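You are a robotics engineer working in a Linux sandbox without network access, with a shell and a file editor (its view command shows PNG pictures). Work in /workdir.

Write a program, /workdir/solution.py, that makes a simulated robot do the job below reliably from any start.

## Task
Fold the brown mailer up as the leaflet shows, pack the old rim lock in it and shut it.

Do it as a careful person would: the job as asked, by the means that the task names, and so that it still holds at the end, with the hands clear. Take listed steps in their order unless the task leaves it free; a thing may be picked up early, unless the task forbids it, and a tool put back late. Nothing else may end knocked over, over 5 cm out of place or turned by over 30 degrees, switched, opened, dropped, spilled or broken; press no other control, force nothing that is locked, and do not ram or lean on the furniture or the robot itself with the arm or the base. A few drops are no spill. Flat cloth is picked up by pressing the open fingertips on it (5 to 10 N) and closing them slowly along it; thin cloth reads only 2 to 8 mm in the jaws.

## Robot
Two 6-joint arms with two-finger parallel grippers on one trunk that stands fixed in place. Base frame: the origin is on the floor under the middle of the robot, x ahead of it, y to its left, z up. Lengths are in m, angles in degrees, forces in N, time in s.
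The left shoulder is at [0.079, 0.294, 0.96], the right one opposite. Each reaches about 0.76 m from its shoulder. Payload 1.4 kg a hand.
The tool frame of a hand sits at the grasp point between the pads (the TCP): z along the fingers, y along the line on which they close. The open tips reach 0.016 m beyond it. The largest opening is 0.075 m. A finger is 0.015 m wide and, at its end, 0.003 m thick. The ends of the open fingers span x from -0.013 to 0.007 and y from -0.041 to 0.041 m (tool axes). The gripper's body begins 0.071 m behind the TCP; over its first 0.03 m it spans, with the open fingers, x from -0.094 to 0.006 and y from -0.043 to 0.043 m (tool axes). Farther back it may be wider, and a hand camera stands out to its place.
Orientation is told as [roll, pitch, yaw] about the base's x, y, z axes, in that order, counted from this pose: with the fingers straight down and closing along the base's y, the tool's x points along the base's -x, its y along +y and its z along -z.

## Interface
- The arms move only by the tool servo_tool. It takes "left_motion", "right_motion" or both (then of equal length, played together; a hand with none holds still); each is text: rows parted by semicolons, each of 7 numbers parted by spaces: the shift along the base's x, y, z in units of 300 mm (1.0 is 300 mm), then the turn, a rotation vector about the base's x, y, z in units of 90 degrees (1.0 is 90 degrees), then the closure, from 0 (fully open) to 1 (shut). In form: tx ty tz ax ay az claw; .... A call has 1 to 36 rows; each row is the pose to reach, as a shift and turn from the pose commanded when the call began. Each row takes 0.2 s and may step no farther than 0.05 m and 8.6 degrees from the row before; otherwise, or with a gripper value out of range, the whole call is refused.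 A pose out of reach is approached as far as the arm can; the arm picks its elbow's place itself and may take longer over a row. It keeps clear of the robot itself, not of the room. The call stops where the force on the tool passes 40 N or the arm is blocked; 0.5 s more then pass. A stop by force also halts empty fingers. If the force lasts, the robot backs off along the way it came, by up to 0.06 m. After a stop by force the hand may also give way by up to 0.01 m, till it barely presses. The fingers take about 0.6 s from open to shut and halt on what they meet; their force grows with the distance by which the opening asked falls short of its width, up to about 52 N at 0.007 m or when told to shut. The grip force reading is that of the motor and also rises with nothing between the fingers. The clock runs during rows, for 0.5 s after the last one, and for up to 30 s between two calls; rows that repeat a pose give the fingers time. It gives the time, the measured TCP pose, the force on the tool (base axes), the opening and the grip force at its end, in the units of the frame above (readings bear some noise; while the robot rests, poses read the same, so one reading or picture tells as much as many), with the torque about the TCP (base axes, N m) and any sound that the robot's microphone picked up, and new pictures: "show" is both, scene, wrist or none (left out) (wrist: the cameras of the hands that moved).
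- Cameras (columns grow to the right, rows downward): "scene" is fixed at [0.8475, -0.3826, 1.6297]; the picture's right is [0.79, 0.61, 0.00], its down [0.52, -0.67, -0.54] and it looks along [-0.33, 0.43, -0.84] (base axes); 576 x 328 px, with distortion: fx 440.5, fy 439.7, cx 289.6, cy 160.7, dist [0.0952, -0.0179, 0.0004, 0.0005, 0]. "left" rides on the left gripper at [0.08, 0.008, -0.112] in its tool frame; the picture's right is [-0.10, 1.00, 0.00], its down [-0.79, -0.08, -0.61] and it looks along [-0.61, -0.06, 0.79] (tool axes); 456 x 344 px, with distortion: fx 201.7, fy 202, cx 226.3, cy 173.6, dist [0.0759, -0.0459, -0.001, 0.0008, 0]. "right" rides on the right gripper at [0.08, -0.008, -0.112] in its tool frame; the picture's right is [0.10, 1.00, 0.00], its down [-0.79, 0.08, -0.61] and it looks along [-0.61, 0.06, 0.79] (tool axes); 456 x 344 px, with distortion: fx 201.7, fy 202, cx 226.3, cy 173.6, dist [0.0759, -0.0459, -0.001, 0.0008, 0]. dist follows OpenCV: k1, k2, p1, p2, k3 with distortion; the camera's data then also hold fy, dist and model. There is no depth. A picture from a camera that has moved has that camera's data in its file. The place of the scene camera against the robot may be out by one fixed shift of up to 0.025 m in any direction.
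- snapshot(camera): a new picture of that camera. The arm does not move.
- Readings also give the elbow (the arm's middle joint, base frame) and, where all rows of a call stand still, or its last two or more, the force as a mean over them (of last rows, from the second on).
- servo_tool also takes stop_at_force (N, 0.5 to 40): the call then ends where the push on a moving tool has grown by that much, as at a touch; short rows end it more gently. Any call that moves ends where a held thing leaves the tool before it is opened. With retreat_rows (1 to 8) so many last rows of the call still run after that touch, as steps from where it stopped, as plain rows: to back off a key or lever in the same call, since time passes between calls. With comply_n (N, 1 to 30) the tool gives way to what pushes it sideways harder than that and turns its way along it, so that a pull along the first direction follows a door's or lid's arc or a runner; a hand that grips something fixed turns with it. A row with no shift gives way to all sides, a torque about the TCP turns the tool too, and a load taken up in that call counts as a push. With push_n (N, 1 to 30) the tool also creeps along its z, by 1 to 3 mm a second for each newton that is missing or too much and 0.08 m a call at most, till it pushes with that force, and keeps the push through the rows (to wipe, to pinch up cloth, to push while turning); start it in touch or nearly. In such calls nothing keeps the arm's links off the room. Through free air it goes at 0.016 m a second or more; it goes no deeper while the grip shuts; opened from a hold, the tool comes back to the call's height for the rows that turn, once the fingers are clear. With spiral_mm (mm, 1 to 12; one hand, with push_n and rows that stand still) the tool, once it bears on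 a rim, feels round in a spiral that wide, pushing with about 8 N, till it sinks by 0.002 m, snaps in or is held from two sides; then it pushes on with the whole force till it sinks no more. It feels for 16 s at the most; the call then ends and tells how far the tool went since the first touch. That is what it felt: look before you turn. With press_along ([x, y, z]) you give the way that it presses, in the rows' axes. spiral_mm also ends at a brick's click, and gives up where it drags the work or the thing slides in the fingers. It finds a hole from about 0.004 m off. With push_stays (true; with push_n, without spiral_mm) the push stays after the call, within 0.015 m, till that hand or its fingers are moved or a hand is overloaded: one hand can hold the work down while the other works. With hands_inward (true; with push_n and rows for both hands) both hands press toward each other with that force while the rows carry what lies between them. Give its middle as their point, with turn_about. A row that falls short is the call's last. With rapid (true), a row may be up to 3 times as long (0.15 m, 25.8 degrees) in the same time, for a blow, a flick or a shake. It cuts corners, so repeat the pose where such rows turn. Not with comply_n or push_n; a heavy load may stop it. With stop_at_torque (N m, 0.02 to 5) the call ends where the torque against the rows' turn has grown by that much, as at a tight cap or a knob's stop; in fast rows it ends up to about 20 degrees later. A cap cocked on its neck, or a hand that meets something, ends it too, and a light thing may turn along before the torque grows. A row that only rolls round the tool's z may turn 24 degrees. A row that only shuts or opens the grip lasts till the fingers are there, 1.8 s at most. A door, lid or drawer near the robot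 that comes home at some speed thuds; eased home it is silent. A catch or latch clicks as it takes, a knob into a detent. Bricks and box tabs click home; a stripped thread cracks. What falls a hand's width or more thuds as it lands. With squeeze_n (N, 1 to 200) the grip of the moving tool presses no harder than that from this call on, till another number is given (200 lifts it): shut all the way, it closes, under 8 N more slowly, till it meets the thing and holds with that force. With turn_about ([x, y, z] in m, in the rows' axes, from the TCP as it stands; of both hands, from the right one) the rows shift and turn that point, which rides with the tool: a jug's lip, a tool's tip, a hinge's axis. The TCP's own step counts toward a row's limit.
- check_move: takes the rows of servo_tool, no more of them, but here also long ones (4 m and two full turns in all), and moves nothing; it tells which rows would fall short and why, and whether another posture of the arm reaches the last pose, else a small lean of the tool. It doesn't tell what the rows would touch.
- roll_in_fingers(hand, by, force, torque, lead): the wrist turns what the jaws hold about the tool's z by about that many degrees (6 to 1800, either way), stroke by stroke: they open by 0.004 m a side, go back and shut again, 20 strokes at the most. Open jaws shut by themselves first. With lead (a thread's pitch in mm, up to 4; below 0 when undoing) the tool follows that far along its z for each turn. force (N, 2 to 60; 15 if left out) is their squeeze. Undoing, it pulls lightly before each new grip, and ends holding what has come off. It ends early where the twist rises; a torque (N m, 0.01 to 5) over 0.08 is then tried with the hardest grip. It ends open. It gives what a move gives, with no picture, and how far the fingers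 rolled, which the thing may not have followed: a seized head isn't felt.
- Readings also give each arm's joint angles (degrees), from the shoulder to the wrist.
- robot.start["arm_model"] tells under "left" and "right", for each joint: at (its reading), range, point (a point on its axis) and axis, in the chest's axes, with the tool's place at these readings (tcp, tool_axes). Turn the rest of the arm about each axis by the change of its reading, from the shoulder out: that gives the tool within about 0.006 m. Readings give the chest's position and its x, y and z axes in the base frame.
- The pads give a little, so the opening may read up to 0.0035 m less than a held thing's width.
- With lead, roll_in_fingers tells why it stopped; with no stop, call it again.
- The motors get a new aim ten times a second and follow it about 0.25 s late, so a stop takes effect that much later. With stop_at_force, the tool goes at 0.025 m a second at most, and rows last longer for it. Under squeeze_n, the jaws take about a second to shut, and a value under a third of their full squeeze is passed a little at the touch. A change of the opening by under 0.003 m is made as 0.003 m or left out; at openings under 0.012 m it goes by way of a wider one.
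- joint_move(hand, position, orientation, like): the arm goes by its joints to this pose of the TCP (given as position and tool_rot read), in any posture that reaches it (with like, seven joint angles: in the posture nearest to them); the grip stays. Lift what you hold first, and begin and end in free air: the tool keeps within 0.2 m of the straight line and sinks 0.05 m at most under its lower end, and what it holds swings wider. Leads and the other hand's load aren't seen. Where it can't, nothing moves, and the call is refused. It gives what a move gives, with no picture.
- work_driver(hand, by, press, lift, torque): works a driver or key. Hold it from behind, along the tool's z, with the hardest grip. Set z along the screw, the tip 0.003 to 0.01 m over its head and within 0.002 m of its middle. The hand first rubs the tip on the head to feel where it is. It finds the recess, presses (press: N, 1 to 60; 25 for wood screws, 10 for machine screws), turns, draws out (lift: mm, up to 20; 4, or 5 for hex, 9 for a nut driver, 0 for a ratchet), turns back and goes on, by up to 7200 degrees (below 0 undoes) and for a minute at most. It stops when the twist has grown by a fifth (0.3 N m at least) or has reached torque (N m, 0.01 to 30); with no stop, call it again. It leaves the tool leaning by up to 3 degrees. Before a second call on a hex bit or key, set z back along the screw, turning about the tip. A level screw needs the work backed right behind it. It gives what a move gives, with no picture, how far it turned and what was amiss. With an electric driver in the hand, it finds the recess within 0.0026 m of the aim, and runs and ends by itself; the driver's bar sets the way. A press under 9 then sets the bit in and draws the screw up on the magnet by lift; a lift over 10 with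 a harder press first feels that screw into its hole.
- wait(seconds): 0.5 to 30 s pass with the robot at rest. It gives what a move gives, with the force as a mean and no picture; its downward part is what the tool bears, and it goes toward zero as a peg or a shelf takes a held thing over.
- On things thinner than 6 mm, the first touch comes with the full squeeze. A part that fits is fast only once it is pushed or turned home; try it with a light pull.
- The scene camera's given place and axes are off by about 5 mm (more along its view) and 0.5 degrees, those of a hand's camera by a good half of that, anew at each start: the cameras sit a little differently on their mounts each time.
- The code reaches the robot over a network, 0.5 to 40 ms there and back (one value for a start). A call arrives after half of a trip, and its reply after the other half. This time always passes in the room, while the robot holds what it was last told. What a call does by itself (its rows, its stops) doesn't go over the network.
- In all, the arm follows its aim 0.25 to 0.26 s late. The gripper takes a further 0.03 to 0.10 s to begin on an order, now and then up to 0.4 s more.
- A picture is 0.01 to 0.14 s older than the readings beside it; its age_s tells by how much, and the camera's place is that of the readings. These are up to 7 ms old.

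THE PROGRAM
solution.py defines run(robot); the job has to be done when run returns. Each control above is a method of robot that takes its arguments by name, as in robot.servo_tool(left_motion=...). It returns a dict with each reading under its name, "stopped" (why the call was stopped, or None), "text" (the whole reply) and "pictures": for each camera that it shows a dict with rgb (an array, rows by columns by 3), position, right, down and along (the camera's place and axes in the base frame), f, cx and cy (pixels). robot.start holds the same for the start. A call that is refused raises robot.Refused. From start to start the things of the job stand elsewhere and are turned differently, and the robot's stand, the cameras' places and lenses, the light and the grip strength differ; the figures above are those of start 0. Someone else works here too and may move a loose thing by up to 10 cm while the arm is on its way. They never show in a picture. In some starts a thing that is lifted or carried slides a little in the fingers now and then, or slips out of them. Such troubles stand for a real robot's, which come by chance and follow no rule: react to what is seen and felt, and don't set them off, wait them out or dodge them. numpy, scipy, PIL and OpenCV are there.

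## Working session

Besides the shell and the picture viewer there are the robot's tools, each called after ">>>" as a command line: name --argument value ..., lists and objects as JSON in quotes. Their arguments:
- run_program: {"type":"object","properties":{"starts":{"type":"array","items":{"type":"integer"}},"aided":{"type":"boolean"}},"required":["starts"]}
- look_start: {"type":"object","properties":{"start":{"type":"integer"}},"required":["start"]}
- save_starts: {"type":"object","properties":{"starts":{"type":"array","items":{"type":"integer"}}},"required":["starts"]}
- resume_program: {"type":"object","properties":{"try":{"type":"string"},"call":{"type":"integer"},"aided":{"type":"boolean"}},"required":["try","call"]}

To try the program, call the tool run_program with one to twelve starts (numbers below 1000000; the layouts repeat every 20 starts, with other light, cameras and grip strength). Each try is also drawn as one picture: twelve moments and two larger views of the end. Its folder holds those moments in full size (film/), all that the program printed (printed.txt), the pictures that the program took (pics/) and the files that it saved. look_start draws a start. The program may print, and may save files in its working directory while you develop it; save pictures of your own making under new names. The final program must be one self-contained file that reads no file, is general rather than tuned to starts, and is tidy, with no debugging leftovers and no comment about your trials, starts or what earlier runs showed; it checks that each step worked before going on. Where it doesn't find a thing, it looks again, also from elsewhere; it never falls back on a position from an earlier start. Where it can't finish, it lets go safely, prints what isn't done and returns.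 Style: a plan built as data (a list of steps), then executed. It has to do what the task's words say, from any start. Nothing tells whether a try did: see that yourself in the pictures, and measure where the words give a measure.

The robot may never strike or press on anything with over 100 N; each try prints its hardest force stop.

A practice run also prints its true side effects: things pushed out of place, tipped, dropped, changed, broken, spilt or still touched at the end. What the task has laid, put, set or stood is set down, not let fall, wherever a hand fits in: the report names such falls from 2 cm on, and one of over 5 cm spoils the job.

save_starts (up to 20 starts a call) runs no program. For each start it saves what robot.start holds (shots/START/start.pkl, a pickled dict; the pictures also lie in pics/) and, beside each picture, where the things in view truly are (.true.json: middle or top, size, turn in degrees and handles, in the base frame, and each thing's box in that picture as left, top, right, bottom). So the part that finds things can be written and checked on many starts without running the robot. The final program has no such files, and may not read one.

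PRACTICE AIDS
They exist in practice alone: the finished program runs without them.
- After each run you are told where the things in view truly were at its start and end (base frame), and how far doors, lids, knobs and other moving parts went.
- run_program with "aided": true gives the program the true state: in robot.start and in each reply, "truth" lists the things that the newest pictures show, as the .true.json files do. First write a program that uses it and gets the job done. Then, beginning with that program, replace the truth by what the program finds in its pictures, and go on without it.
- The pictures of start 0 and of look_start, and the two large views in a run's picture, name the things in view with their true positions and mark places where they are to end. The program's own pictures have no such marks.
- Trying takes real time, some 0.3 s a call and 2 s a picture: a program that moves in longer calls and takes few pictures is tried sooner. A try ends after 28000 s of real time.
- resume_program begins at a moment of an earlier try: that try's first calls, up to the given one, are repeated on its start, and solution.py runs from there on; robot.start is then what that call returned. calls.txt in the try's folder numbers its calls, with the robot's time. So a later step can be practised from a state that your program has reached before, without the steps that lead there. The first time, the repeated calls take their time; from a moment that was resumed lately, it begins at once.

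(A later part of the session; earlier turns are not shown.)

```bash
cd /workdir && wc -l src/*.py && cat b.sh && cat src/core.py
```

```text
   114 src/card.py
   304 src/core.py
   114 src/dbg.py
   294 src/eye.py
   640 src/job.py
   266 src/moves.py
   284 src/plan.py
   150 src/rig.py
  2166 total
#!/bin/bash
# b.sh final | b.sh UPTO [state]
cd /workdir; cat src/core.py src/rig.py src/card.py src/eye.py src/plan.py src/moves.py src/job.py > solution.py
if [ "$1" != final ]; then cat src/dbg.py >> solution.py; echo "UPTO=${1:-11}; LIMIT=${LIMIT:-1500}; FINE=${FINE:-0}; COUNT=${COUNT:-99}; STAGE=${STAGE:-0}; STATES=[$([ -n "$2" ] && echo "'$(ls -d /workdir/runs/$2*)/m$3.pkl'")]" >> solution.py; fi
python -m py_compile solution.py
import collections
import contextlib
import functools
import itertools
import math
import re

import cv2
import numpy as np
from scipy.spatial import cKDTree
from scipy.spatial.transform import Rotation

SIDE = {'left': 1, 'right': -1}
OTHER = {'left': 'right', 'right': 'left'}
TABLE = 0.740
OPEN = 75.0
DOWN = np.diag([-1.0, 1.0, -1.0])


def cs(degrees):
    return np.cos(np.radians(degrees)), np.sin(np.radians(degrees))


def spin(axis, degrees):
    """Rotation matrices about the x (0), y (1) or z (2) axis."""
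    c, s = cs(np.asarray(degrees, float))
    m = np.zeros(c.shape + (3, 3))
    i, j = (axis + 1) % 3, (axis + 2) % 3
    m[..., axis, axis] = 1
    m[..., i, i] = m[..., j, j] = c
    m[..., j, i], m[..., i, j] = s, -s
    return m


def turn(vector):
    return Rotation.from_rotvec(np.radians(vector)).as_matrix()


def turn_of(matrix):
    return Rotation.from_matrix(matrix).as_rotvec(degrees=True)


def apply(matrix, vector):
    return (matrix @ np.asarray(vector, float)[..., None])[..., 0]


def unit(vector):
    vector = np.asarray(vector, float)
    return vector / max(np.linalg.norm(vector), 1e-9)


def wrap(degrees):
    return (degrees + 180) % 360 - 180


def hand(camera, lean=0.0, toward=0.0):
    """Tool axes: the camera faces azimuth `camera`, then the fingers lean to point `toward`."""
    c, s = cs(toward)
    return turn(np.array([s, -c, 0]) * lean) @ spin(2, camera - 180) @ DOWN


def blade(toward, lean, flip, sway=0.0):
    """Tool axes with the flat of the fingers facing azimuth `toward` and leaning to point that way.

    The camera is to the left (flip 1) or right (-1); `sway` leans the hand toward its camera's side."""
    c, s = cs(toward)
    return turn(np.array([s, -c, 0]) * lean) @ hand(toward + 90 * flip, sway, toward - 90 * flip)


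# ---------------------------------------------------------------- the arms

UPPER, FORE, WRIST, BEND = 0.2639, 0.2523, 0.074, 13.77
WRIST_AT = np.array([-0.0442, 0, -0.1662])
TIP = np.array([0.0005, 0, 0.0155])
LIMITS = np.array([[-148, 95], [-88, 118], [2, 142], [-88, 88], [2, 178], [-118, 118]], float)
STIFFNESS = np.array([80, 80, 80, 10, 10, 10.0])
LEAD = 0.1
MIDDLE = np.array([7, 12, 97, 71, 90, 7.0])
USUAL = np.array([0, 0.6, 0, 0, 0, 0, 0, 0, 1, 0, -1.1, 0])
STICTION = np.array([0.25, 0.7, 0.43, 0.4, 0.4, 0.35])
BALLS = np.array([[0, 0, 0, .012], [-.022, 0, -.065, .04], [-.065, 0, -.08, .035], [-.05, 0, -.112, .04],
                  [-.044, 0, -.174, .035], [.085, 0, -.123, .02], [-.004, .05, -.057, .011], [-.004, -.05, -.057, .011],
                  [-.078, .045, -.069, .018], [-.078, -.045, -.069, .018]])
HULL = np.array([[0, 0, .005, .008], [-.012, 0, -.025, .02], [-.022, 0, -.065, .03], [-.078, .022, -.073, .022],
                 [-.078, -.022, -.073, .022], [-.044, 0, -.118, .03], [-.045, 0, -.16, .038], [.086, 0, -.121, .019],
                 [.042, 0, -.122, .012], [-.011, .04, -.078, .012], [-.011, -.04, -.078, .012]])
JAWS = np.array([(x, y * side, z, r) for side in (1, -1)
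                 for x, y, z, r in ((0, .04, .008, .01), (-.012, .046, -.028, .016), (-.025, .05, -.062, .018), (-.068, .05, -.065, .018))])
RADII = np.append(HULL[:, 3], [0.035, 0.037, 0.051, 0.042, 0.04, 0.045, 0.075, 0.055, 0.05])


def forward(arm, q):
    """TCP, tool axes, and a point on and the direction of each joint's axis."""
    s = SIDE[arm]
    q = np.moveaxis(np.asarray(q, float), -1, 0)
    swing = spin(2, -s * q[0])
    base = np.broadcast_to([0.06, 0.3 * s, 0.96], swing.shape[:-1])
    shoulder = base + 0.02 * swing[..., 0]
    elbow = shoulder + UPPER * (swing @ spin(1, q[1]))[..., 2]
    knuckle = elbow + FORE * (swing @ spin(1, q[1] + q[2] - BEND))[..., 2]
    pitched = swing @ spin(1, q[1] + q[2] + q[3])
    wrist = knuckle + WRIST * pitched[..., 2]
    axes = pitched @ spin(0, -s * (q[4] - 90)) @ spin(2, -s * q[5])
    across = swing[..., 1]
    return (wrist - axes @ WRIST_AT, axes, np.stack([base, shoulder, elbow, knuckle, wrist, wrist], -2),
            np.stack([-s * swing[..., 2], across, across, across, -s * pitched[..., 0], -s * axes[..., 2]], -2))


def inverse(arm, tcp, axes):
    """Joint angles, and by how much the arm is short of being stretched out."""
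    s = SIDE[arm]
    w = tcp + axes @ WRIST_AT - [0.06, 0.3 * s, 0.96]
    swing = np.degrees(np.arctan2(w[..., 1], w[..., 0]))
    m = spin(2, -swing) @ axes
    pitch = np.degrees(np.arctan2(m[..., 0, 2], m[..., 2, 2])) % 360
    m = spin(1, -pitch) @ m
    yaw = np.degrees(np.arctan2(-m[..., 1, 2], m[..., 2, 2]))
    m = spin(0, -yaw) @ m
    roll = np.degrees(np.arctan2(m[..., 1, 0], m[..., 0, 0]))
    c, n = cs(pitch)
    r, z = np.hypot(w[..., 0], w[..., 1]) - 0.02 - WRIST * n, w[..., 2] - WRIST * c
    far = np.hypot(r, z)
    e = np.arccos(np.clip((far ** 2 - UPPER ** 2 - FORE ** 2) / (2 * UPPER * FORE), -1, 1))
    q1 = np.degrees(np.arctan2(r, z) - np.arctan2(FORE * np.sin(e), UPPER + FORE * np.cos(e)))
    q2 = np.degrees(e) + BEND
    return np.stack([-s * swing, q1, q2, pitch - q1 - q2, 90 - s * yaw, -s * roll], -1), UPPER + FORE - far


def deflection(arm, q, point, force):
    """How far the soft joints must be commanded past q to push with `force` at `point`."""
    _, _, origins, axes = forward(arm, q)
    return np.degrees(apply(np.cross(axes, point[..., None, :] - origins), force) / STIFFNESS)


def sag(arm, q):
    """How far the joints give under the hand's weight without the motors seeing it."""
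    tcp, axes = forward(arm, q)[:2]
    return deflection(arm, q, tcp + axes @ (-0.03, 0, -0.095), (0, 0, -0.7))


def foot(arm, errors):
    """How a whole arm is turned and shifted against its readings, which hold best in the middle of its reach.

    The errors are those of the six joints, then a further shift in mm and a turn."""
    lean, (read, true) = turn(errors[9:12]), forward(arm, [MIDDLE, MIDDLE + errors[:6]])[0]
    return lean, read + errors[6:9] / 1000 - lean @ true


def true_pose(arm, errors, q):
    (lean, shift), (tcp, axes) = foot(arm, errors), forward(arm, q + errors[:6])[:2]
    return lean @ tcp + shift, lean @ axes


def motors(arm, errors, tcp, axes):
    """Like `inverse`, for the readings at which the tool truly has this pose."""
    lean, shift = foot(arm, errors)
    q, slack = inverse(arm, (tcp - shift) @ lean, lean.T @ axes)
    return q - errors[:6], slack


def give(arm, way):
    """How many mm the fingertips give for each newton, as a matrix."""
    _, _, origins, axes = forward(arm, way.joints(arm))
    levers = np.cross(axes, way.point - origins)
    return 1000 * levers.T @ (levers / STIFFNESS[:, None])


def balls(shape, tcp, axes):
    return tcp[..., None, :] + shape[..., :3] @ np.swapaxes(axes, -1, -2)


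def margin(arm, errors, tcp, axes, gap=OPEN, point=None, force=None):
    """Room in mm before a pose meets the arm's reach or strength, a joint's end or the robot's body."""
    q, slack = motors(arm, errors, tcp, axes)
    tcp, axes = real = forward(arm, q)[:2]
    if np.any(force):
        q = q + deflection(arm, q, point, force)
        tcp, axes = forward(arm, q)[:2]
        slack = np.minimum(slack, (LEAD + 0.028 - np.linalg.norm(tcp - real[0], axis=-1)) / 2)
    at = balls(BALLS + np.multiply.outer(np.subtract(gap, OPEN) / 3000, np.sign(BALLS) * (0, 1, 0, 0)), tcp, axes)
    dx, dz = at[..., 0] - 0.153, np.maximum(at[..., 2] - 0.855, 0.805 - at[..., 2])
    plate = np.hypot(np.maximum(dx, 0), np.maximum(dz, 0)) + np.minimum(np.maximum(dx, dz), 0) - BALLS[:, 3] - 0.018
    shoulder = np.linalg.norm(np.abs(at) - [0.06, 0.3, 0.96], axis=-1) - BALLS[:, 3] - 0.08
    ends = np.minimum(q - LIMITS[:, 0], LIMITS[:, 1] - q).min(-1)
    return np.minimum.reduce([2000 * (slack - 0.003), 1000 * np.minimum(plate, shoulder).min(-1), 3 * (ends - 2)])


def apart(one, two):
    """Room in mm between two hands, each given as (tcp, axes)."""
    a, b = balls(HULL, *one), balls(HULL, *two)
    gaps = np.linalg.norm(a[..., :, None, :] - b[..., None, :, :], axis=-1) - HULL[:, 3, None] - HULL[:, 3]
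    return 1000 * gaps.min((-1, -2))


class Way:
    """A waypoint in mm: where the fingertips are, the tool's axes, the push, and the opening.

    `finger` is -1 or 1 to place one fingertip at the point, 0 to place the middle between them.
    The hand may push up to `insist` newtons harder to get there, and then `stay` so many seconds."""

    def __init__(self, at, axes, push=(0, 0, 0), gap=0.0, finger=0.0, insist=0.0, stay=0.0):
        self.at, self.axes, self.push = np.array(at, float), axes, np.array(push, float)
        self.gap, self.finger, self.insist, self.stay = gap, finger, insist, stay

    def but(self, **changes):
        return Way(**{**self.__dict__, **changes})

    def by(self, *shift):
        return self.but(at=self.at + shift)

    def slack(self):
        return self.but(push=(0, 0, 0), insist=0, stay=0)

    def on(self, pose):
        """From the frame of a thing at pose (x, y, yaw) to the frame of the table."""
        m = spin(2, pose[2])
        return self.but(at=m @ self.at + [1000 * pose[0], 1000 * pose[1], 0], axes=m @ self.axes, push=m @ self.push)

    def mirror(self, x=1, y=1):
        m = np.diag([x, y, 1.0])
        return self.but(at=m @ self.at, axes=m @ self.axes @ np.diag([1.0, x * y, 1]), push=m @ self.push,
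                        finger=self.finger * x * y)

    def about(self, centre, vector):
        m = turn(vector)
        return self.but(at=m @ (self.at - centre) + centre, axes=m @ self.axes)

    def toward(self, other, t):
        def mix(name):
            return getattr(self, name) * (1 - t) + getattr(other, name) * t
        axes = turn(turn_of(other.axes @ self.axes.T) * t) @ self.axes
        return Way(mix('at'), axes, mix('push'), mix('gap'), mix('finger'))

    def holding(self, tcp, axes):
        """The same waypoint with the tool at this pose."""
        point = tcp + axes @ (TIP + [0, self.finger * self.gap / 2000, 0])
        return self.but(at=(point - [0, 0, TABLE]) * 1000, axes=axes)

    def joints(self, arm):
        return inverse(arm, self.tcp, self.axes)[0]

    @property
    def point(self):
        return self.at / 1000 + [0, 0, TABLE]

    @property
    def tcp(self):
        return self.point - self.axes @ (TIP + [0, self.finger * self.gap / 2000, 0])


class Block:
    """A box on the table that the hands and the mailer keep away from. Its front may rise at a slope."""

    def __init__(self, pose, length, width, height, slope=90):
        self.pose, self.half, self.slope = np.array(pose, float), np.array([length / 2, width / 2, height]), cs(slope)

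    def distance(self, points):
        local = (points - [*self.pose[:2], TABLE]) @ spin(2, self.pose[2])
        beyond, (c, s) = np.abs(local) - self.half, self.slope
        beyond[..., 1] = np.maximum(beyond[..., 1], local[..., 2] * c - (local[..., 1] + self.half[1]) * s)
        return np.linalg.norm(np.maximum(beyond, 0), axis=-1) + np.minimum(beyond.max(-1), 0)


def placed(points, poses):
    """Points (n, 3) in metres, seen from each of the poses (x, y, yaw)."""
    poses = np.atleast_2d(poses)
    return np.asarray(points) @ np.swapaxes(spin(2, poses[:, 2]), -1, -2) + (poses * [1, 1, 0])[:, None]


def room(arm, errors, ways, poses, blocks=()):
    """The least margin along the ways, for each pose (x, y, yaw) of the frame they are given in."""
    poses = np.atleast_2d(poses)
    tcp, axes = stack(ways, poses)
    least = margin(arm, errors, tcp, axes, [way.gap for way in ways], placed([way.point for way in ways], poses),
                   placed([way.push for way in ways], poses * [0, 0, 1])).min(-1)
    some = least > -20
    at = limbs(arm, tcp[some], axes[some])[..., :14, :]
    for block in blocks:
        least[some] = np.minimum(least[some], 1000 * (block.distance(at) - RADII[:14]).min((-1, -2)))
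    return least


def stack(ways, poses=None):
    """The tool's poses at these waypoints, if need be for each pose of the frame they are given in."""
    tcp, axes = np.array([way.tcp for way in ways]), np.array([way.axes for way in ways])
    return (tcp, axes) if poses is None else (placed(tcp, poses), spin(2, poses[:, 2])[:, None] @ axes)


def limbs(arm, tcp, axes):
    """The centres of balls that cover the hand, the wrist's motor, the forearm and the upper arm."""
    _, _, origins, directions = forward(arm, inverse(arm, tcp, axes)[0])
    shoulder, elbow, knuckle, wrist = (origins[..., k, :] for k in range(1, 5))
    motor, fore = SIDE[arm] * directions[..., 4, :], (elbow - knuckle) / FORE
    ridge = np.cross(directions[..., 2, :], fore)
    centres = [wrist + 0.07 * motor + 0.1 * (wrist - knuckle), wrist + 0.067 * motor - 0.28 * (wrist - knuckle), knuckle]
    centres += [knuckle + along * fore + up * ridge for along, up in ((.051, .013), (.109, .028), (.165, .036), (.222, .038))]
    centres += [elbow + t * (shoulder - elbow) for t in (0.2, 0.55)]
    return np.concatenate([balls(HULL, tcp, axes), np.stack(centres, -2)], -2)


def arms_apart(left, right):
    """Room in mm between the whole arms, each given as (tcp, axes) in the base frame."""
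    gaps = np.linalg.norm(limbs('left', *left)[..., None, :] - limbs('right', *right)[..., None, :, :], axis=-1)
    return 1000 * (gaps - RADII[:, None] - RADII).min((-1, -2)) - 10
```

```bash
cd /workdir && cat src/rig.py
```

```text
SHORT = r'(left|right) hand out of reach.*?\(row (\d+):.*?short by ([\d.]+) m'


class Trouble(Exception):
    """Something did not go as planned."""


class Arms:
    """Moves the hands along waypoints, making up for the arms' errors, friction and softness."""

    def __init__(self, robot):
        self.robot, self.last, self.clicks, self.adrift, self.shortfall = robot, robot.start, 0, set(), 0.0
        self.errors = dict.fromkeys(SIDE, USUAL)
        self.heading = {arm: np.zeros(6) for arm in SIDE}
        self.command = {arm: self.reading(arm) for arm in SIDE}
        self.aim = {arm: self.where(arm, Way((0, 0, 0), DOWN, gap=OPEN)) for arm in SIDE}

    def reading(self, arm):
        axes = Rotation.from_euler('xyz', self.last[arm + '_tool_rot'], degrees=True).as_matrix() @ DOWN
        return np.array(self.last[arm + '_position'], float), axes

    def pose(self, arm):
        q = inverse(arm, *self.reading(arm))[0]
        return true_pose(arm, self.errors[arm], q + sag(arm, q))

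    def where(self, arm, like=None):
        like = like or self.aim[arm]
        return like.slack().holding(*self.pose(arm))

    def width(self, arm):
        return 1000 * self.last[arm + '_width']

    def go(self, paths, step=30.0, swing=7.0, dwell=0, lead=LEAD, laden=False, **options):
        """Both hands run through their waypoints together, at most `step` mm and `swing` degrees a row."""
        paths = {arm: [self.aim[arm]] + ([ways] if isinstance(ways, Way) else list(ways))
                 for arm, ways in paths.items()}
        rows = {arm: [] for arm in paths}
        for legs in zip(*map(itertools.pairwise, paths.values())):
            count = max(math.ceil(max(1000 * np.linalg.norm(b.tcp - a.tcp) / step,
                                      np.linalg.norm(turn_of(b.axes @ a.axes.T)) / swing, 0.2)
                                  + np.linalg.norm(b.push - a.push) / 4 - 0.1) for a, b in legs)
            for arm, (a, b) in zip(paths, legs):
                rows[arm] += [a.toward(b, (i + 1) / count) for i in range(count)]
        orders = self.split({arm: self.orders(arm, ways + ways[-1:] * dwell, lead) for arm, ways in rows.items()})
        self.aim.update({arm: ways[-1] for arm, ways in rows.items()})
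        self.shortfall = 0.0
        while any(orders.values()):
            done = self.send({arm: some[:36] for arm, some in orders.items()}, laden, options)
            orders = self.split({arm: some[done:] for arm, some in orders.items()})

    def track(self, paths, within=3.0, **options):
        """Like `go`, but the first hand insists and stays where its waypoints say. Tells its last miss in mm."""
        arm, first, extra, miss = next(iter(paths)), 0, np.zeros(3), np.zeros(3)
        for k, way in enumerate(paths[arm]):
            if way.insist or k + 1 == len(paths[arm]):
                some = {each: ways[first:k + 1] for each, ways in paths.items()}
                extra, first = extra * 0.6 * (first == k and way.insist > 0), k + 1
                some[arm][-1] = way.but(push=way.push + extra)
                self.go(some, **options)
                for _ in range(max(4, round(0.6 * way.insist)) if way.insist else 0):
                    miss = way.at - self.where(arm).at
                    if np.linalg.norm(miss) > within:
                        extra = extra + 0.7 * np.linalg.solve(give(arm, way) + np.eye(3), miss)
                        extra *= min(1, way.insist / np.linalg.norm(extra))
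                        lead = min(options.get('lead', LEAD), LEAD + 0.005 - np.linalg.norm(miss) / 1000)
                        self.go({arm: way.but(push=way.push + extra)}, **{**options, 'lead': max(lead, 0.06)})
                if way.stay:
                    self.go({arm: self.aim[arm]}, dwell=round(5 * way.stay))
                    miss = way.at - self.where(arm).at
        return np.linalg.norm(miss)

    def grip(self, arm, gap, force=200):
        """Moves only the fingers, till they come to rest. Tells their opening."""
        self.aim[arm] = self.aim[arm].but(gap=gap)
        for _ in range(4):
            before = self.width(arm)
            self.send({arm: [(*self.command[arm], 1 - gap / OPEN)]}, False, {'squeeze_n': force})
            if abs(self.width(arm) - before) < 0.7 or abs(self.width(arm) - gap) < 3.5:
                break
        return self.width(arm)

    def relax(self, arm):
        """Takes the place where the hand is as its aim."""
        self.aim[arm] = self.where(arm)
        if arm in self.adrift:
            self.command[arm] = self.reading(arm)
            self.settle(arm)

    def settle(self, arm):
        """Tells the arm its pose outright, if a call was cut short or the hand is not where it should be."""
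        if arm in self.adrift or math.dist(self.where(arm).at, self.aim[arm].at) > 15:
            tcp, axes = self.command[arm]
            rot = Rotation.from_matrix(axes @ DOWN).as_euler('xyz', degrees=True)
            like = np.insert(inverse(arm, tcp, axes)[0], 2, 0)
            with contextlib.suppress(self.robot.Refused):
                self.last = self.robot.joint_move(hand=arm, position=list(tcp), orientation=list(rot), like=list(like))
                self.adrift.discard(arm)

    def orders(self, arm, ways, lead):
        """The poses to command, at most `lead` beyond the hand: it counts as blocked if it trails them by much more."""
        before, orders = self.aim[arm].joints(arm), []
        for way in ways:
            q = way.joints(arm)
            self.heading[arm] = np.clip(self.heading[arm] + (q - before) / 0.2, -1, 1)
            before = q
            bend = deflection(arm, q, way.point, way.push)
            bend *= lead / max(math.dist(forward(arm, q + bend)[0], way.tcp), lead)
            q = motors(arm, self.errors[arm], way.tcp, way.axes)[0] - sag(arm, q) + STICTION * self.heading[arm] + bend
            orders.append((*forward(arm, q)[:2], float(np.clip(1 - way.gap / OPEN, 0, 1))))
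        return orders

    def split(self, orders):
        """Divides the rows that step farther than a row may."""
        done = {arm: [(*self.command[arm], None)] for arm in orders}
        for row in zip(*orders.values()):
            legs = [(done[arm][-1], order) for arm, order in zip(orders, row)]
            count = 1 + int(max(max(np.linalg.norm(b[0] - a[0]) / 0.049, np.linalg.norm(turn_of(b[1] @ a[1].T)) / 8.4)
                                for a, b in legs))
            for arm, (a, b) in zip(orders, legs):
                done[arm] += [(a[0] + (b[0] - a[0]) * t, turn(turn_of(b[1] @ a[1].T) * t) @ a[1], b[2])
                              for t in np.arange(1, count + 1) / count]
        return {arm: some[1:] for arm, some in done.items()}

    def send(self, orders, laden, options):
        """Plays the rows, and tells how many of them are done with."""
        motions = {}
        for arm, some in orders.items():
            tcp, axes = self.command[arm]
            rows = [(*(p - tcp) / 0.3, *turn_of(m @ axes.T) / 90, claw) for p, m, claw in some]
            motions[arm + '_motion'] = ';'.join(' '.join('%.6f' % x for x in row) for row in rows)
        self.last = self.robot.servo_tool(**motions, **options)
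        stop, text = self.last['stopped'], self.last['text']
        self.clicks += 'heard: click' in text
        short = {arm: (int(row), float(by)) for arm, row, by in re.findall(SHORT, text)}
        done = min([row for row, _ in short.values()] + [36])
        for arm, some in orders.items():
            tcp, axes, _ = some[:done][-1]
            if arm in short:
                tcp = tcp + short[arm][1] * unit(self.reading(arm)[0] - tcp)
            self.command[arm] = tcp, axes
        self.command.update({arm: self.reading(arm) for arm in SIDE if stop})
        self.adrift |= set(SIDE if stop else short)
        self.shortfall += sum(by for _, by in short.values())
        if self.shortfall > 0.025:
            raise Trouble('a pose was out of reach')
        if stop and (laden or 'left the tool' not in stop):
            raise Trouble(stop)
        return max(int(re.search(r'row (\d+)', stop)[1]) - 1, 1) if stop else done
```

```bash
cd /workdir && cat src/card.py src/eye.py
```

```text
# ---------------------------------------------------------------- the things, in mm: u along the mailer, v toward its lid

CARD = 2.9
FRONT, BACK, END = -49.5, 49.5, 88.2
HALVES = {'left': -1, 'right': 1}


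def both(*half):
    return list(half) + [(-u, v) for u, v in half[::-1]]


def blank():
    """Each panel's parent, a point on its crease, the crease's direction, and its outline when flat."""
    panels = {
        'base': (None, (0, BACK), (-1, 0), both((END, FRONT), (END, BACK))),
        'front': ('base', (0, FRONT), (-1, 0), both((85, FRONT), (85, -97), (10, -97), (7, -90), (2, -87))),
        'back': ('base', (0, BACK), (1, 0), both((85, BACK), (85, 97.6))),
        'lid': ('back', (0, 97.6), (1, 0), both((77, 97.6), (77, 193.1))),
        'tuck': ('lid', (0, 193.1), (1, 0), both((73, 193.1), (73, 216), (70, 226), (63, 233), (53, 236))),
    }
    ear = [(85, 52.5), (127, 52.5), (131, 56), (131, 80), (106, 95), (85, 96.5)]
    for half, s in HALVES.items():
        for name, parent, u, corners in (
                ('front ear', 'front', 85, [(u, -v) for u, v in ear]),
                ('back ear', 'back', 85, ear),
                ('outer', 'base', END, [(END, -50.5), (136.4, -50.5), (136.4, 50.5), (END, 50.5)]),
                ('top', half + ' outer', 136.4, [(136.4, -47), (143, -47), (143, 47), (136.4, 47)]),
                ('inner', half + ' top', 143, [(143, -46.5), (190, -44.5), (190, -9), (193, -8), (193, 8), (190, 9),
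                                               (190, 44.5), (143, 46.5)]),
                ('wing', 'lid', 77, [(77, 100), (86, 101.5), (96, 110), (106, 124), (116, 142), (116, 173), (77, 187)])):
            panels[f'{half} {name}'] = (parent, (s * u, 0), (0, -s), [(s * a, b) for a, b in corners])
    return panels


LOCK_SIZE, LOCK_WEIGHT, LEAFLET_SIZE = (0.105, 0.056, 0.02), 4.0, (0.43, 0.2, 0.27, 65)
LOCK = {'bottom': (None, (0, 0), (1, 0), both((46.5, -27), (46.5, 27))),
        'side': ('bottom', (0, 27), (1, 0), both((46.5, 27), (46.5, 45))),
        'top': ('side', (0, 45), (1, 0), both((46.5, 45), (46.5, 99)))}
LEAFLET = {'face': (None, (0, -96), (1, 0), both((210, -96), (210, 201)))}


def rim(corners, step):
    """For points along an outline: the point, and 1 mm from it along the outline, outward and off the panel."""
    corners = np.column_stack([corners, np.zeros(len(corners))])
    sense, points = np.sign(cv2.contourArea(corners[:, :2].astype(np.float32), oriented=True)), []
    for a, b in zip(corners, np.roll(corners, -1, 0)):
        count, along = round(math.dist(a, b) / step), unit(b - a)
        points += [a + (b - a) * (k + 0.5) / count + [(0, 0, 0), along, sense * np.cross(along, (0, 0, 1)), (0, 0, 1)]
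                   for k in range(count)]
    return np.array(points)


def spread(corners, step):
    """Points over a panel and along its outline, about `step` apart."""
    corners = np.array(corners, np.float32)
    ranges = [np.arange(low + step / 2, high, step) for low, high in zip(corners.min(0), corners.max(0))]
    points = [p for p in itertools.product(*ranges) if cv2.pointPolygonTest(corners, p, False) > 0]
    for a, b in zip(corners, np.roll(corners, -1, 0)):
        points += list(np.linspace(a, b, 1 + int(math.dist(a, b) / step), endpoint=False))
    return np.column_stack([points, np.zeros(len(points))])


class Thing:
    """Flat panels joined by creases. Its state is x and y in mm, the yaw, and the angle of each crease."""

    def __init__(self, panels, **angles):
        self.panels, self.slot = panels, {name: k + 3 for k, name in enumerate(panels)}
        self.state = np.array([0, 0, 0] + [angles.get(name, 0) for name in panels], float)
        self.rims, self.dots, self.faces = ([make(panel[3], step) for panel in panels.values()]
                                            for make, step in ((rim, 8), (spread, 30), (spread, 999)))

    def __getitem__(self, name):
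        return self.state[self.slot[name]]

    def __setitem__(self, name, angle):
        self.state[self.slot[name]] = angle

    def bend(self, angles):
        for name, angle in angles.items():
            self[name] = angle

    @property
    def pose(self):
        return self.state[:3] / (1000, 1000, 1)

    @pose.setter
    def pose(self, pose):
        self.state[:3] = np.multiply(pose, (1000, 1000, 1))

    def parts(self, points, state):
        """Points given panel by panel on the flat, as they lie in the base frame in this state."""
        turns = turn([np.multiply((*panel[2], 0), angle) for panel, angle in zip(self.panels.values(), state[3:])])
        frames, parts = {None: (spin(2, state[2]), np.array([*state[:2], 1000 * TABLE + CARD / 2]))}, []
        for (name, (parent, point, _, _)), own, some in zip(self.panels.items(), turns, points):
            (m, shift), point = frames[parent], np.array([*point, 0.0])
            m, shift = frames[name] = m @ own, shift + m @ (point - own @ point)
            parts.append((some @ m.T + shift) / 1000)
        return parts

    def shown(self):
        return self.parts(self.faces, self.state)

    def cloud(self):
        return np.concatenate(self.parts(self.dots, self.state))

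    def own_cloud(self):
        return np.concatenate(self.parts(self.dots, np.r_[0, 0, 0, self.state[3:]]))

    def pairs(self, inset, every=1):
        """Points just inside and just outside of each edge, in the thing's own frame."""
        points = np.concatenate(self.parts(self.rims, np.r_[0, 0, 0, self.state[3:]]))[::every]
        return points[:, :1] + (points[:, 2:3] - points[:, :1]) * [[-inset], [inset]]


# ---------------------------------------------------------------- seeing

CAMERAS = ('left', 'right', 'scene')
ERRORS = {'hand': [0.4, 0.3, 0.4, 2.3, 1.4, 2.4] + [1.2, 1.8, 1.4, 0.2, 0.3, 0.01] + [2, 2.2, 3.3, 0.25, 0.25, 0.3],
          'scene': [1] * 12 + [15] * 3 + [0.6] * 3}
PLAY = {'hand': [0.08, 0.12, 0.12, 0.4, 0.35, 0.35] + [0.01] * 6 + [0.4] * 3 + [0.05] * 3,
        'scene': [1] * 12 + [0.3] * 3 + [0.02] * 3}
EACH, SHARED = 18, 54


def lattice(*ranges, count=4):
    return np.array(list(itertools.product(*(np.linspace(low, high, count) for low, high in ranges)))) / 1000


def solids(arm, tcp, axes, gap):
    """Clouds of points whose hulls cover an arm: its links first, then its hand."""
    joints = forward(arm, inverse(arm, tcp, axes)[0])[2]
    links = [(joints[k:k + 2, None] + lattice(*[(-42, 42)] * 3, count=2)).reshape(-1, 3) for k in range(4)]
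    parts = [lattice((-94, 8), (-62, 62), (-101, -69)), lattice((-85, 0), (-40, 40), (-215, -101))]
    parts += [np.vstack([lattice((-7, 8), (gap / 2 - 1, gap / 2 + 4), (17, 17)),
                         lattice((-94, 8), (gap / 2 - 1, gap / 2 + 27), (-71, -71))]) * (1, s, 1) for s in (1, -1)]
    return links + [tcp + part @ axes.T for part in [lattice((0, 110), (-22, 22), (-145, -97))] + parts]


def sample(layer, pixels, outside=np.nan):
    flat = np.nan_to_num(pixels, nan=-9).astype(np.float32).reshape(-1, 2)
    rows = np.vstack([flat, np.zeros((-len(flat) % 1000, 2), np.float32)]).reshape(-1, 1000, 2)
    return cv2.remap(layer, rows, None, cv2.INTER_LINEAR, borderValue=outside).ravel()[:len(flat)].reshape(pixels.shape[:-1])


def axes_of(picture):
    return Rotation.from_matrix(np.column_stack([picture['right'], picture['down'], picture['along']])).as_matrix()


class View:
    """One picture, where its camera stood, and what its pixels look like."""

    def __init__(self, camera, picture, mount, errors):
        self.camera, self.picture, self.mount = camera, picture, mount
        self.kind, self.play = 'hand' if mount else 'scene', np.zeros(EACH)
        if mount:
            tool = axes_of(picture) @ mount[1].T
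            q = inverse(camera, picture['position'] - tool @ mount[0], tool)[0]
            self.joints = q + sag(camera, q)
        self.stand = self.corrected(errors)
        rgb = cv2.GaussianBlur(picture['rgb'].astype(np.float32), (0, 0), 0.7)
        red, blue, self.light = rgb[..., 0], rgb[..., 2], rgb.max(-1)
        brown = (red - blue) / (red + blue + 30)
        cast = np.median(np.append(brown[(self.light > 70) & (brown < 0.17)], 0.06))
        self.warm = red * (1 - cast) - blue * (1 + cast)
        self.brown = np.clip((self.warm / (red + blue + 30) - 0.05) / 0.12, 0, 1)
        self.hidden = np.zeros(red.shape, np.uint8)

    def corrected(self, errors):
        """The camera's place and axes, given the errors of its arm and then those of its mount."""
        errors, place, axes = errors + self.play, np.array(self.picture['position']), axes_of(self.picture)
        if self.mount:
            tcp, tool = true_pose(self.camera, errors, self.joints)
            place, axes = tcp + tool @ self.mount[0], tool @ self.mount[1]
        return place + axes @ errors[12:15] / 1000, axes @ turn(errors[15:])

    def project(self, points, stand=None):
        place, axes = stand or self.stand
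        lens, local = self.picture, (points - place) @ axes
        flat = local[..., :2] / np.where(local[..., 2:] > 0.015, local[..., 2:], np.nan)
        (x, y), (k1, k2, p1, p2, k3) = np.moveaxis(flat, -1, 0), lens['dist']
        r = np.minimum(x * x + y * y, 2.2)
        scale = 1 + r * (k1 + r * (k2 + r * k3)) + 2 * (p1 * y + p2 * x)
        return np.stack([lens['f'] * (x * scale + p2 * r) + lens['cx'], lens['fy'] * (y * scale + p1 * r) + lens['cy']], -1)

    def hulls(self, clouds):
        mask = np.zeros_like(self.hidden)
        for pixels in map(self.project, clouds):
            pixels = np.clip(pixels[np.isfinite(pixels[:, 0])], -9999, 9999)
            if len(pixels) > 2:
                cv2.fillConvexPoly(mask, cv2.convexHull(pixels.round().astype(np.int32)), 1)
        return mask

    def outline(self, faces):
        mask = np.zeros_like(self.hidden)
        for pixels in map(self.project, faces):
            if np.isfinite(pixels).all():
                cv2.fillPoly(mask, [(16 * np.clip(pixels, -9999, 9999)).round().astype(np.int32)], 1, shift=4)
        return mask

    def layer(self, look, screens=()):
        """How 'brown', 'grey', 'white', 'bright' or like 'iron' each pixel is, from 0 to 1; not a number where hidden.

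        The lock's iron is told from a shadow by the bright specks on it."""
        hidden = self.hidden | cv2.dilate(self.outline(screens), np.ones((7, 7), np.uint8))
        layer = {'brown': self.brown, 'grey': 1 - self.brown, 'white': (self.shade() + 0.3) / 0.8 * (1 - self.brown),
                 'bright': self.shade() / 4 + 0.75}.get(look)
        if look == 'iron':
            solid = cv2.morphologyEx(self.shade(), cv2.MORPH_OPEN, cv2.getStructuringElement(cv2.MORPH_ELLIPSE, (11, 11)))
            specks = np.clip(self.shade() - solid - 0.3, 0, 0.4) * (solid < -0.4) * (hidden == 0)
            layer = -solid / 1.7 * np.minimum(200 * cv2.GaussianBlur(specks, (0, 0), 11), 1)
        return np.where(hidden, np.nan, np.clip(layer, 0, 1)).astype(np.float32)

    def shade(self):
        """The logarithm of each pixel's brightness against that of the table."""
        usual = np.median(np.append(self.light[(self.brown < 0.3) & (self.hidden == 0) & (self.light > 60)], 110))
        return np.log((self.light + 5) / (usual + 5)).astype(np.float32)

    def evidence(self, edge, leaflet, target):
        """For each pixel, the area in square mm that speaks for card being there (above 0) or against it."""
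        (place, axes), lens = self.stand, self.picture
        y, x = np.indices(self.hidden.shape)
        rays = np.dstack([(x - lens['cx']) / lens['f'], (y - lens['cy']) / lens['fy'], np.ones(x.shape)]) @ axes.T
        spots = place[:2] + rays[..., :2] * (TABLE - place[2]) / np.minimum(rays[..., 2:], -0.05)
        plain = (np.abs(spots @ edge[:2] - edge[2] - 0.3) < 0.29) & (self.outline(leaflet.shown()) == 0)
        weights = np.where(self.brown > 0.5, plain, -1.0 * (self.shade() > -0.7)) * (self.hidden == 0)
        return (weights * (1000 * math.dist(place, target) / lens['f']) ** 2).astype(np.float32)

    def silhouette(self, rims, faces):
        """The edge points that should show against the background: their indices, pixels and outward normals."""
        at, along, out, off = np.moveaxis(self.project(rims), 1, 0)
        normal = (along - at)[:, ::-1] * (1, -1)
        normal /= np.linalg.norm(normal, axis=1, keepdims=True) + 1e-9
        normal *= np.sign(((out - at) * normal).sum(1, keepdims=True))
        at = at + normal * np.abs(((off - at) * normal).sum(1, keepdims=True)) * CARD / 2
        probes = at[:, None] + normal[:, None] * [[-3], [2], [4]]
        covered, hidden = (sample(mask.astype(np.float32), probes, 1) for mask in (self.outline(faces), self.hidden))
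        shown = np.flatnonzero((covered[:, 1:].max(1) < 0.3) & (covered[:, 0] > 0.5) & (hidden.max(1) < 0.1))
        return shown, at[shown], normal[shown]

    def shift(self, at, normal, most=36):
        """The shift in pixels that lays these edge points best onto the card's outline."""
        steps, layer = np.arange(-most, most + 1, 3), self.layer('brown')
        shifts = np.stack(np.meshgrid(steps, steps), -1).reshape(-1, 1, 2)
        contrast = sample(layer, at + shifts - 4 * normal) - sample(layer, at + shifts + 4 * normal)
        return shifts[np.argmax(np.nansum(contrast, 1) - 0.02 * np.abs(shifts).sum((1, 2)))]

    def edges(self, at, normal, reach):
        """How far along each normal the card ends, in pixels; not a number where it is not seen to."""
        steps = np.arange(-reach - 2.5, reach + 2.6, 0.5)
        line = at[:, None] + normal[:, None] * steps[:, None]
        warm, brown, steps = sample(self.warm, line), sample(self.layer('brown'), line), steps[5:-5]
        drop = np.nan_to_num(np.maximum(warm[:, 3:-7] - warm[:, 7:-3], 0) * (brown[:, :-10] - brown[:, 10:] > 0.55))
        peak = steps[np.argmax(drop * (1 - 0.5 * (steps / reach) ** 2), 1)]
        weight = drop ** 3 * (np.abs(steps - peak[:, None]) < 1.6)
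        return np.where(weight.any(1), weight @ steps / (weight.sum(1) + 1e-9), np.nan)


def contrast(layers, pairs, poses, look):
    """For each pose, by how much the inner points of the pairs stand out from the outer ones, on average.

    In brightness a step counts either way."""
    total, count, most = np.zeros(len(poses)), np.zeros(len(poses)), {'iron': 0.3, 'bright': 0.12}.get(look, 1)
    for (view, layer), first in itertools.product(layers, range(0, len(poses), 2000)):
        some = slice(first, first + 2000)
        values = sample(layer, view.project(placed(pairs.reshape(-1, 3), poses[some])))
        steps = np.clip(values[:, ::2] - values[:, 1::2], -most, most) / most
        total[some] += np.nansum(np.abs(steps) if look == 'bright' else steps, 1)
        count[some] += np.isfinite(steps).sum(1)
    return total / (count + len(pairs) / 2)


def search(views, look, thing, centre, spans, step, allowed=None, screens=()):
    """The pose within `spans` of `centre` where a thing's outline fits the pictures best, and how well."""
    layers, size = [(view, view.layer(look, screens)) for view in views], np.abs(thing.pairs(0)[..., :2]).max()
    steps, finest = np.array([step, step, np.degrees(1.3 * step / size)]), 1.3 if look == 'bright' else 4
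    while True:
        lines = [np.linspace(-span, span, 2 * math.ceil(span / one) + 1) for span, one in zip(spans, steps)]
        poses = centre + np.stack(np.meshgrid(*lines), -1).reshape(-1, 3)
        poses = poses[allowed(poses)] if allowed and allowed(poses).any() else poses
        scores = contrast(layers, thing.pairs(max(900 * steps[0], finest), 3 if len(poses) > 3000 else 1), poses, look)
        centre, spans, steps = poses[scores.argmax()], 1.2 * steps, steps / 2.5
        if steps[0] < 0.0008:
            return centre, scores.max()


def cover(views, look, thing, screens=()):
    """For each picture that shows enough of a thing, how much its silhouette has its look."""
    values = [view.layer(look, screens)[view.outline(thing.shown()) > 0] for view in views]
    return [np.nanmean(some) for some in values if np.isfinite(some).sum() > max(60, len(some) / 3)]


def bare(views, poses):
    """Whether the grey of the table is seen all round each of these poses."""
    points = placed(lattice((-100, 100), (-80, 80), (0, 0), count=3)[::3] + (0, 0, TABLE), poses)
    votes = np.nansum([sample(view.layer('grey'), view.project(points)) - 0.6 for view in views], 0)
    return (votes >= 0).all(1) & ((votes > 0).sum(1) > 6)


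def agreement(maps, thing):
    """The area of card in the thing's silhouettes, less the area there that is plainly not card."""
    faces = thing.shown()
    return sum(float(cv2.sumElems(weights * view.outline(faces))[0]) for view, weights in maps)


def scan(maps, thing, names, angles):
    """Sets creases to the one angle that agrees best with the pictures, favouring the angles that they have."""
    usual, tries = thing.state, []
    for change in [{}] + [dict.fromkeys(names, angle) for angle in angles]:
        thing.state = usual.copy()
        thing.bend(change)
        tries.append((agreement(maps, thing) - 5 * np.abs(thing.state - usual).max(), thing.state))
    thing.state = max(tries, key=lambda entry: entry[0])[1]


def table_edge(views, mailer):
    """The table's edge between the robot and the mailer, as its inward normal and its offset.

    It is the line where the grey begins, with nothing but grey behind it."""
    layers = [(view, np.where(view.shade() > -0.9, view.layer('grey', mailer.shown()), np.nan)) for view in views]
    near, behind = mailer.pose[:2], lattice((30, 150), (-300, 350), (0, 0), count=8)[::8] + (0, 0, TABLE)
    angle, gap = np.degrees(np.arctan2(near[1], near[0])), 0.13
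    for turns, gaps, inset in ((80, 0.17, 0.012), (5, 0.016, 0.005), (1, 0.004, 0.003)):
        angles, gaps = np.reshape(np.meshgrid(angle + turns * np.linspace(-1, 1, 41), gap + gaps * np.linspace(-1, 1, 29)), (2, -1))
        lines = np.column_stack([near - gaps[:, None] * np.transpose(cs(angles)), angles])
        pairs = np.array([[(s * inset, along, TABLE) for s in (1, -1)] for along in np.linspace(-0.3, 0.35, 60)])
        grey = np.hstack([sample(layer, view.project(placed(behind, lines))) for view, layer in layers])
        floor = np.nansum(1 - grey, 1) / (np.isfinite(grey).sum(1) + 5)
        best = np.argmax(contrast(layers, pairs, lines, 'grey') - 100 * inset * floor)
        angle, gap = angles[best], gaps[best]
    return np.array([*cs(angle), near @ cs(angle) - gap])


class Eyes:
    """Takes pictures and fits the mailer to them, along with the errors of the arms and of the cameras."""

    def __init__(self, arms):
        self.arms, self.errors, self.mounts = arms, np.tile(np.r_[USUAL, np.zeros(6)], (3, 1)), {}
        self.sureness = np.diag(np.ravel([ERRORS['hand'], ERRORS['hand'], ERRORS['scene']]) ** -2.0)
        self.lesson = self.errors, self.sureness
        for arm in SIDE:
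            (tcp, axes), picture = arms.reading(arm), arms.robot.start['pictures'][arm]
            self.mounts[arm] = axes.T @ (picture['position'] - tcp), axes.T @ axes_of(picture)

    def view(self, camera):
        picture = self.arms.robot.snapshot(camera=camera)['pictures'][camera]
        view = View(camera, picture, self.mounts.get(camera), self.errors[CAMERAS.index(camera)])
        clouds = [lattice((-60, 155), (-430, 430), (803, 857), count=6)]
        for arm in SIDE:
            if arm != camera:
                clouds += solids(arm, *self.arms.pose(arm), self.arms.width(arm))
            else:
                tool = view.stand[1] @ view.mount[1].T
                clouds += solids(arm, view.stand[0] - tool @ view.mount[0], tool, self.arms.width(arm))[5:]
        view.hidden = cv2.dilate(view.hulls(clouds), np.ones((9, 9), np.uint8))
        return view

    def views(self):
        return [self.view(camera) for camera in CAMERAS]

    def fit(self, views, thing, doubt, reaches=(12, 9, 6, 4, 3, 3), rough=False):
        """Refines the thing's state, each part by about its `doubt`. Tells how many edge points agree with it."""
        size, prior = len(thing.state), np.r_[thing.state, self.errors.ravel(), np.zeros(EACH * len(views))]
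        shared = slice(size, size + SHARED)
        sureness = np.diag(np.r_[doubt, np.ones(SHARED), np.ravel([PLAY[view.kind] for view in views])] ** -2.0)
        sureness[shared, shared] = self.sureness
        guess = prior + np.r_[np.zeros(size + SHARED), np.ravel([view.play for view in views])]
        for reach in reaches:
            rows = self.linearise(views, thing, guess, reach, rough and reach == reaches[0])
            slopes, misses = (np.concatenate(parts) for parts in zip(*rows))
            slopes, misses, step = slopes[np.isfinite(misses)], misses[np.isfinite(misses)], np.zeros(len(guess))
            for scale in (reach, reach / 2, reach / 4, reach / 4):
                weighted = slopes.T / (1 + ((misses - slopes @ step) / scale) ** 2) / max(reach / 2.5, 1.5) ** 2
                total = weighted @ slopes + sureness
                step = np.linalg.solve(total, weighted @ misses + sureness @ (prior - guess))
            guess = guess + step
        thing.state = guess[:size]
        self.lesson = guess[shared].reshape(3, EACH), np.linalg.inv(np.linalg.inv(total)[shared, shared])
        return (np.abs(misses - slopes @ step) < 1.5).sum()

    def learn(self):
        """Keeps what the last fit has shown of the errors."""
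        self.errors, self.sureness = self.lesson
        self.arms.errors.update(zip(SIDE, self.errors))

    def linearise(self, views, thing, guess, reach, rough):
        """For each view: how its edge points move with each unknown, and how far they are from the card's edge."""
        size, rows = len(thing.state), []
        rims, faces = np.concatenate(thing.parts(thing.rims, guess[:size])), thing.parts(thing.faces, guess[:size])
        centres = [some[:, 0] for some in thing.rims]
        nudged = np.array([np.concatenate(thing.parts(centres, guess[:size] + nudge)) for nudge in 0.1 * np.eye(size)])
        for k, view in enumerate(views):
            shared, own = size + EACH * CAMERAS.index(view.camera), size + SHARED + EACH * k
            errors, view.play = guess[shared:shared + EACH], guess[own:own + EACH]
            view.stand = view.corrected(errors)
            shown, at, normal = view.silhouette(rims, faces)
            slopes, misses = np.zeros((len(shown), len(guess))), np.zeros(0)
            if len(shown):
                moved = [*view.project(nudged[:, shown])] + [view.project(rims[shown, 0], view.corrected(errors + nudge))
                                                            for nudge in 0.1 * np.eye(EACH)]
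                moved = np.nan_to_num(((moved - view.project(rims[shown, 0])) * normal).sum(-1).T) / 0.1
                slopes[:, :size] = moved[:, :size]
                slopes[:, shared:shared + EACH] = slopes[:, own:own + EACH] = moved[:, size:]
                shift = view.shift(at, normal) if rough else np.zeros(2)
                misses = view.edges(at + shift, normal, reach) + (normal * shift).sum(1)
            rows.append((slopes, misses))
        return rows
```

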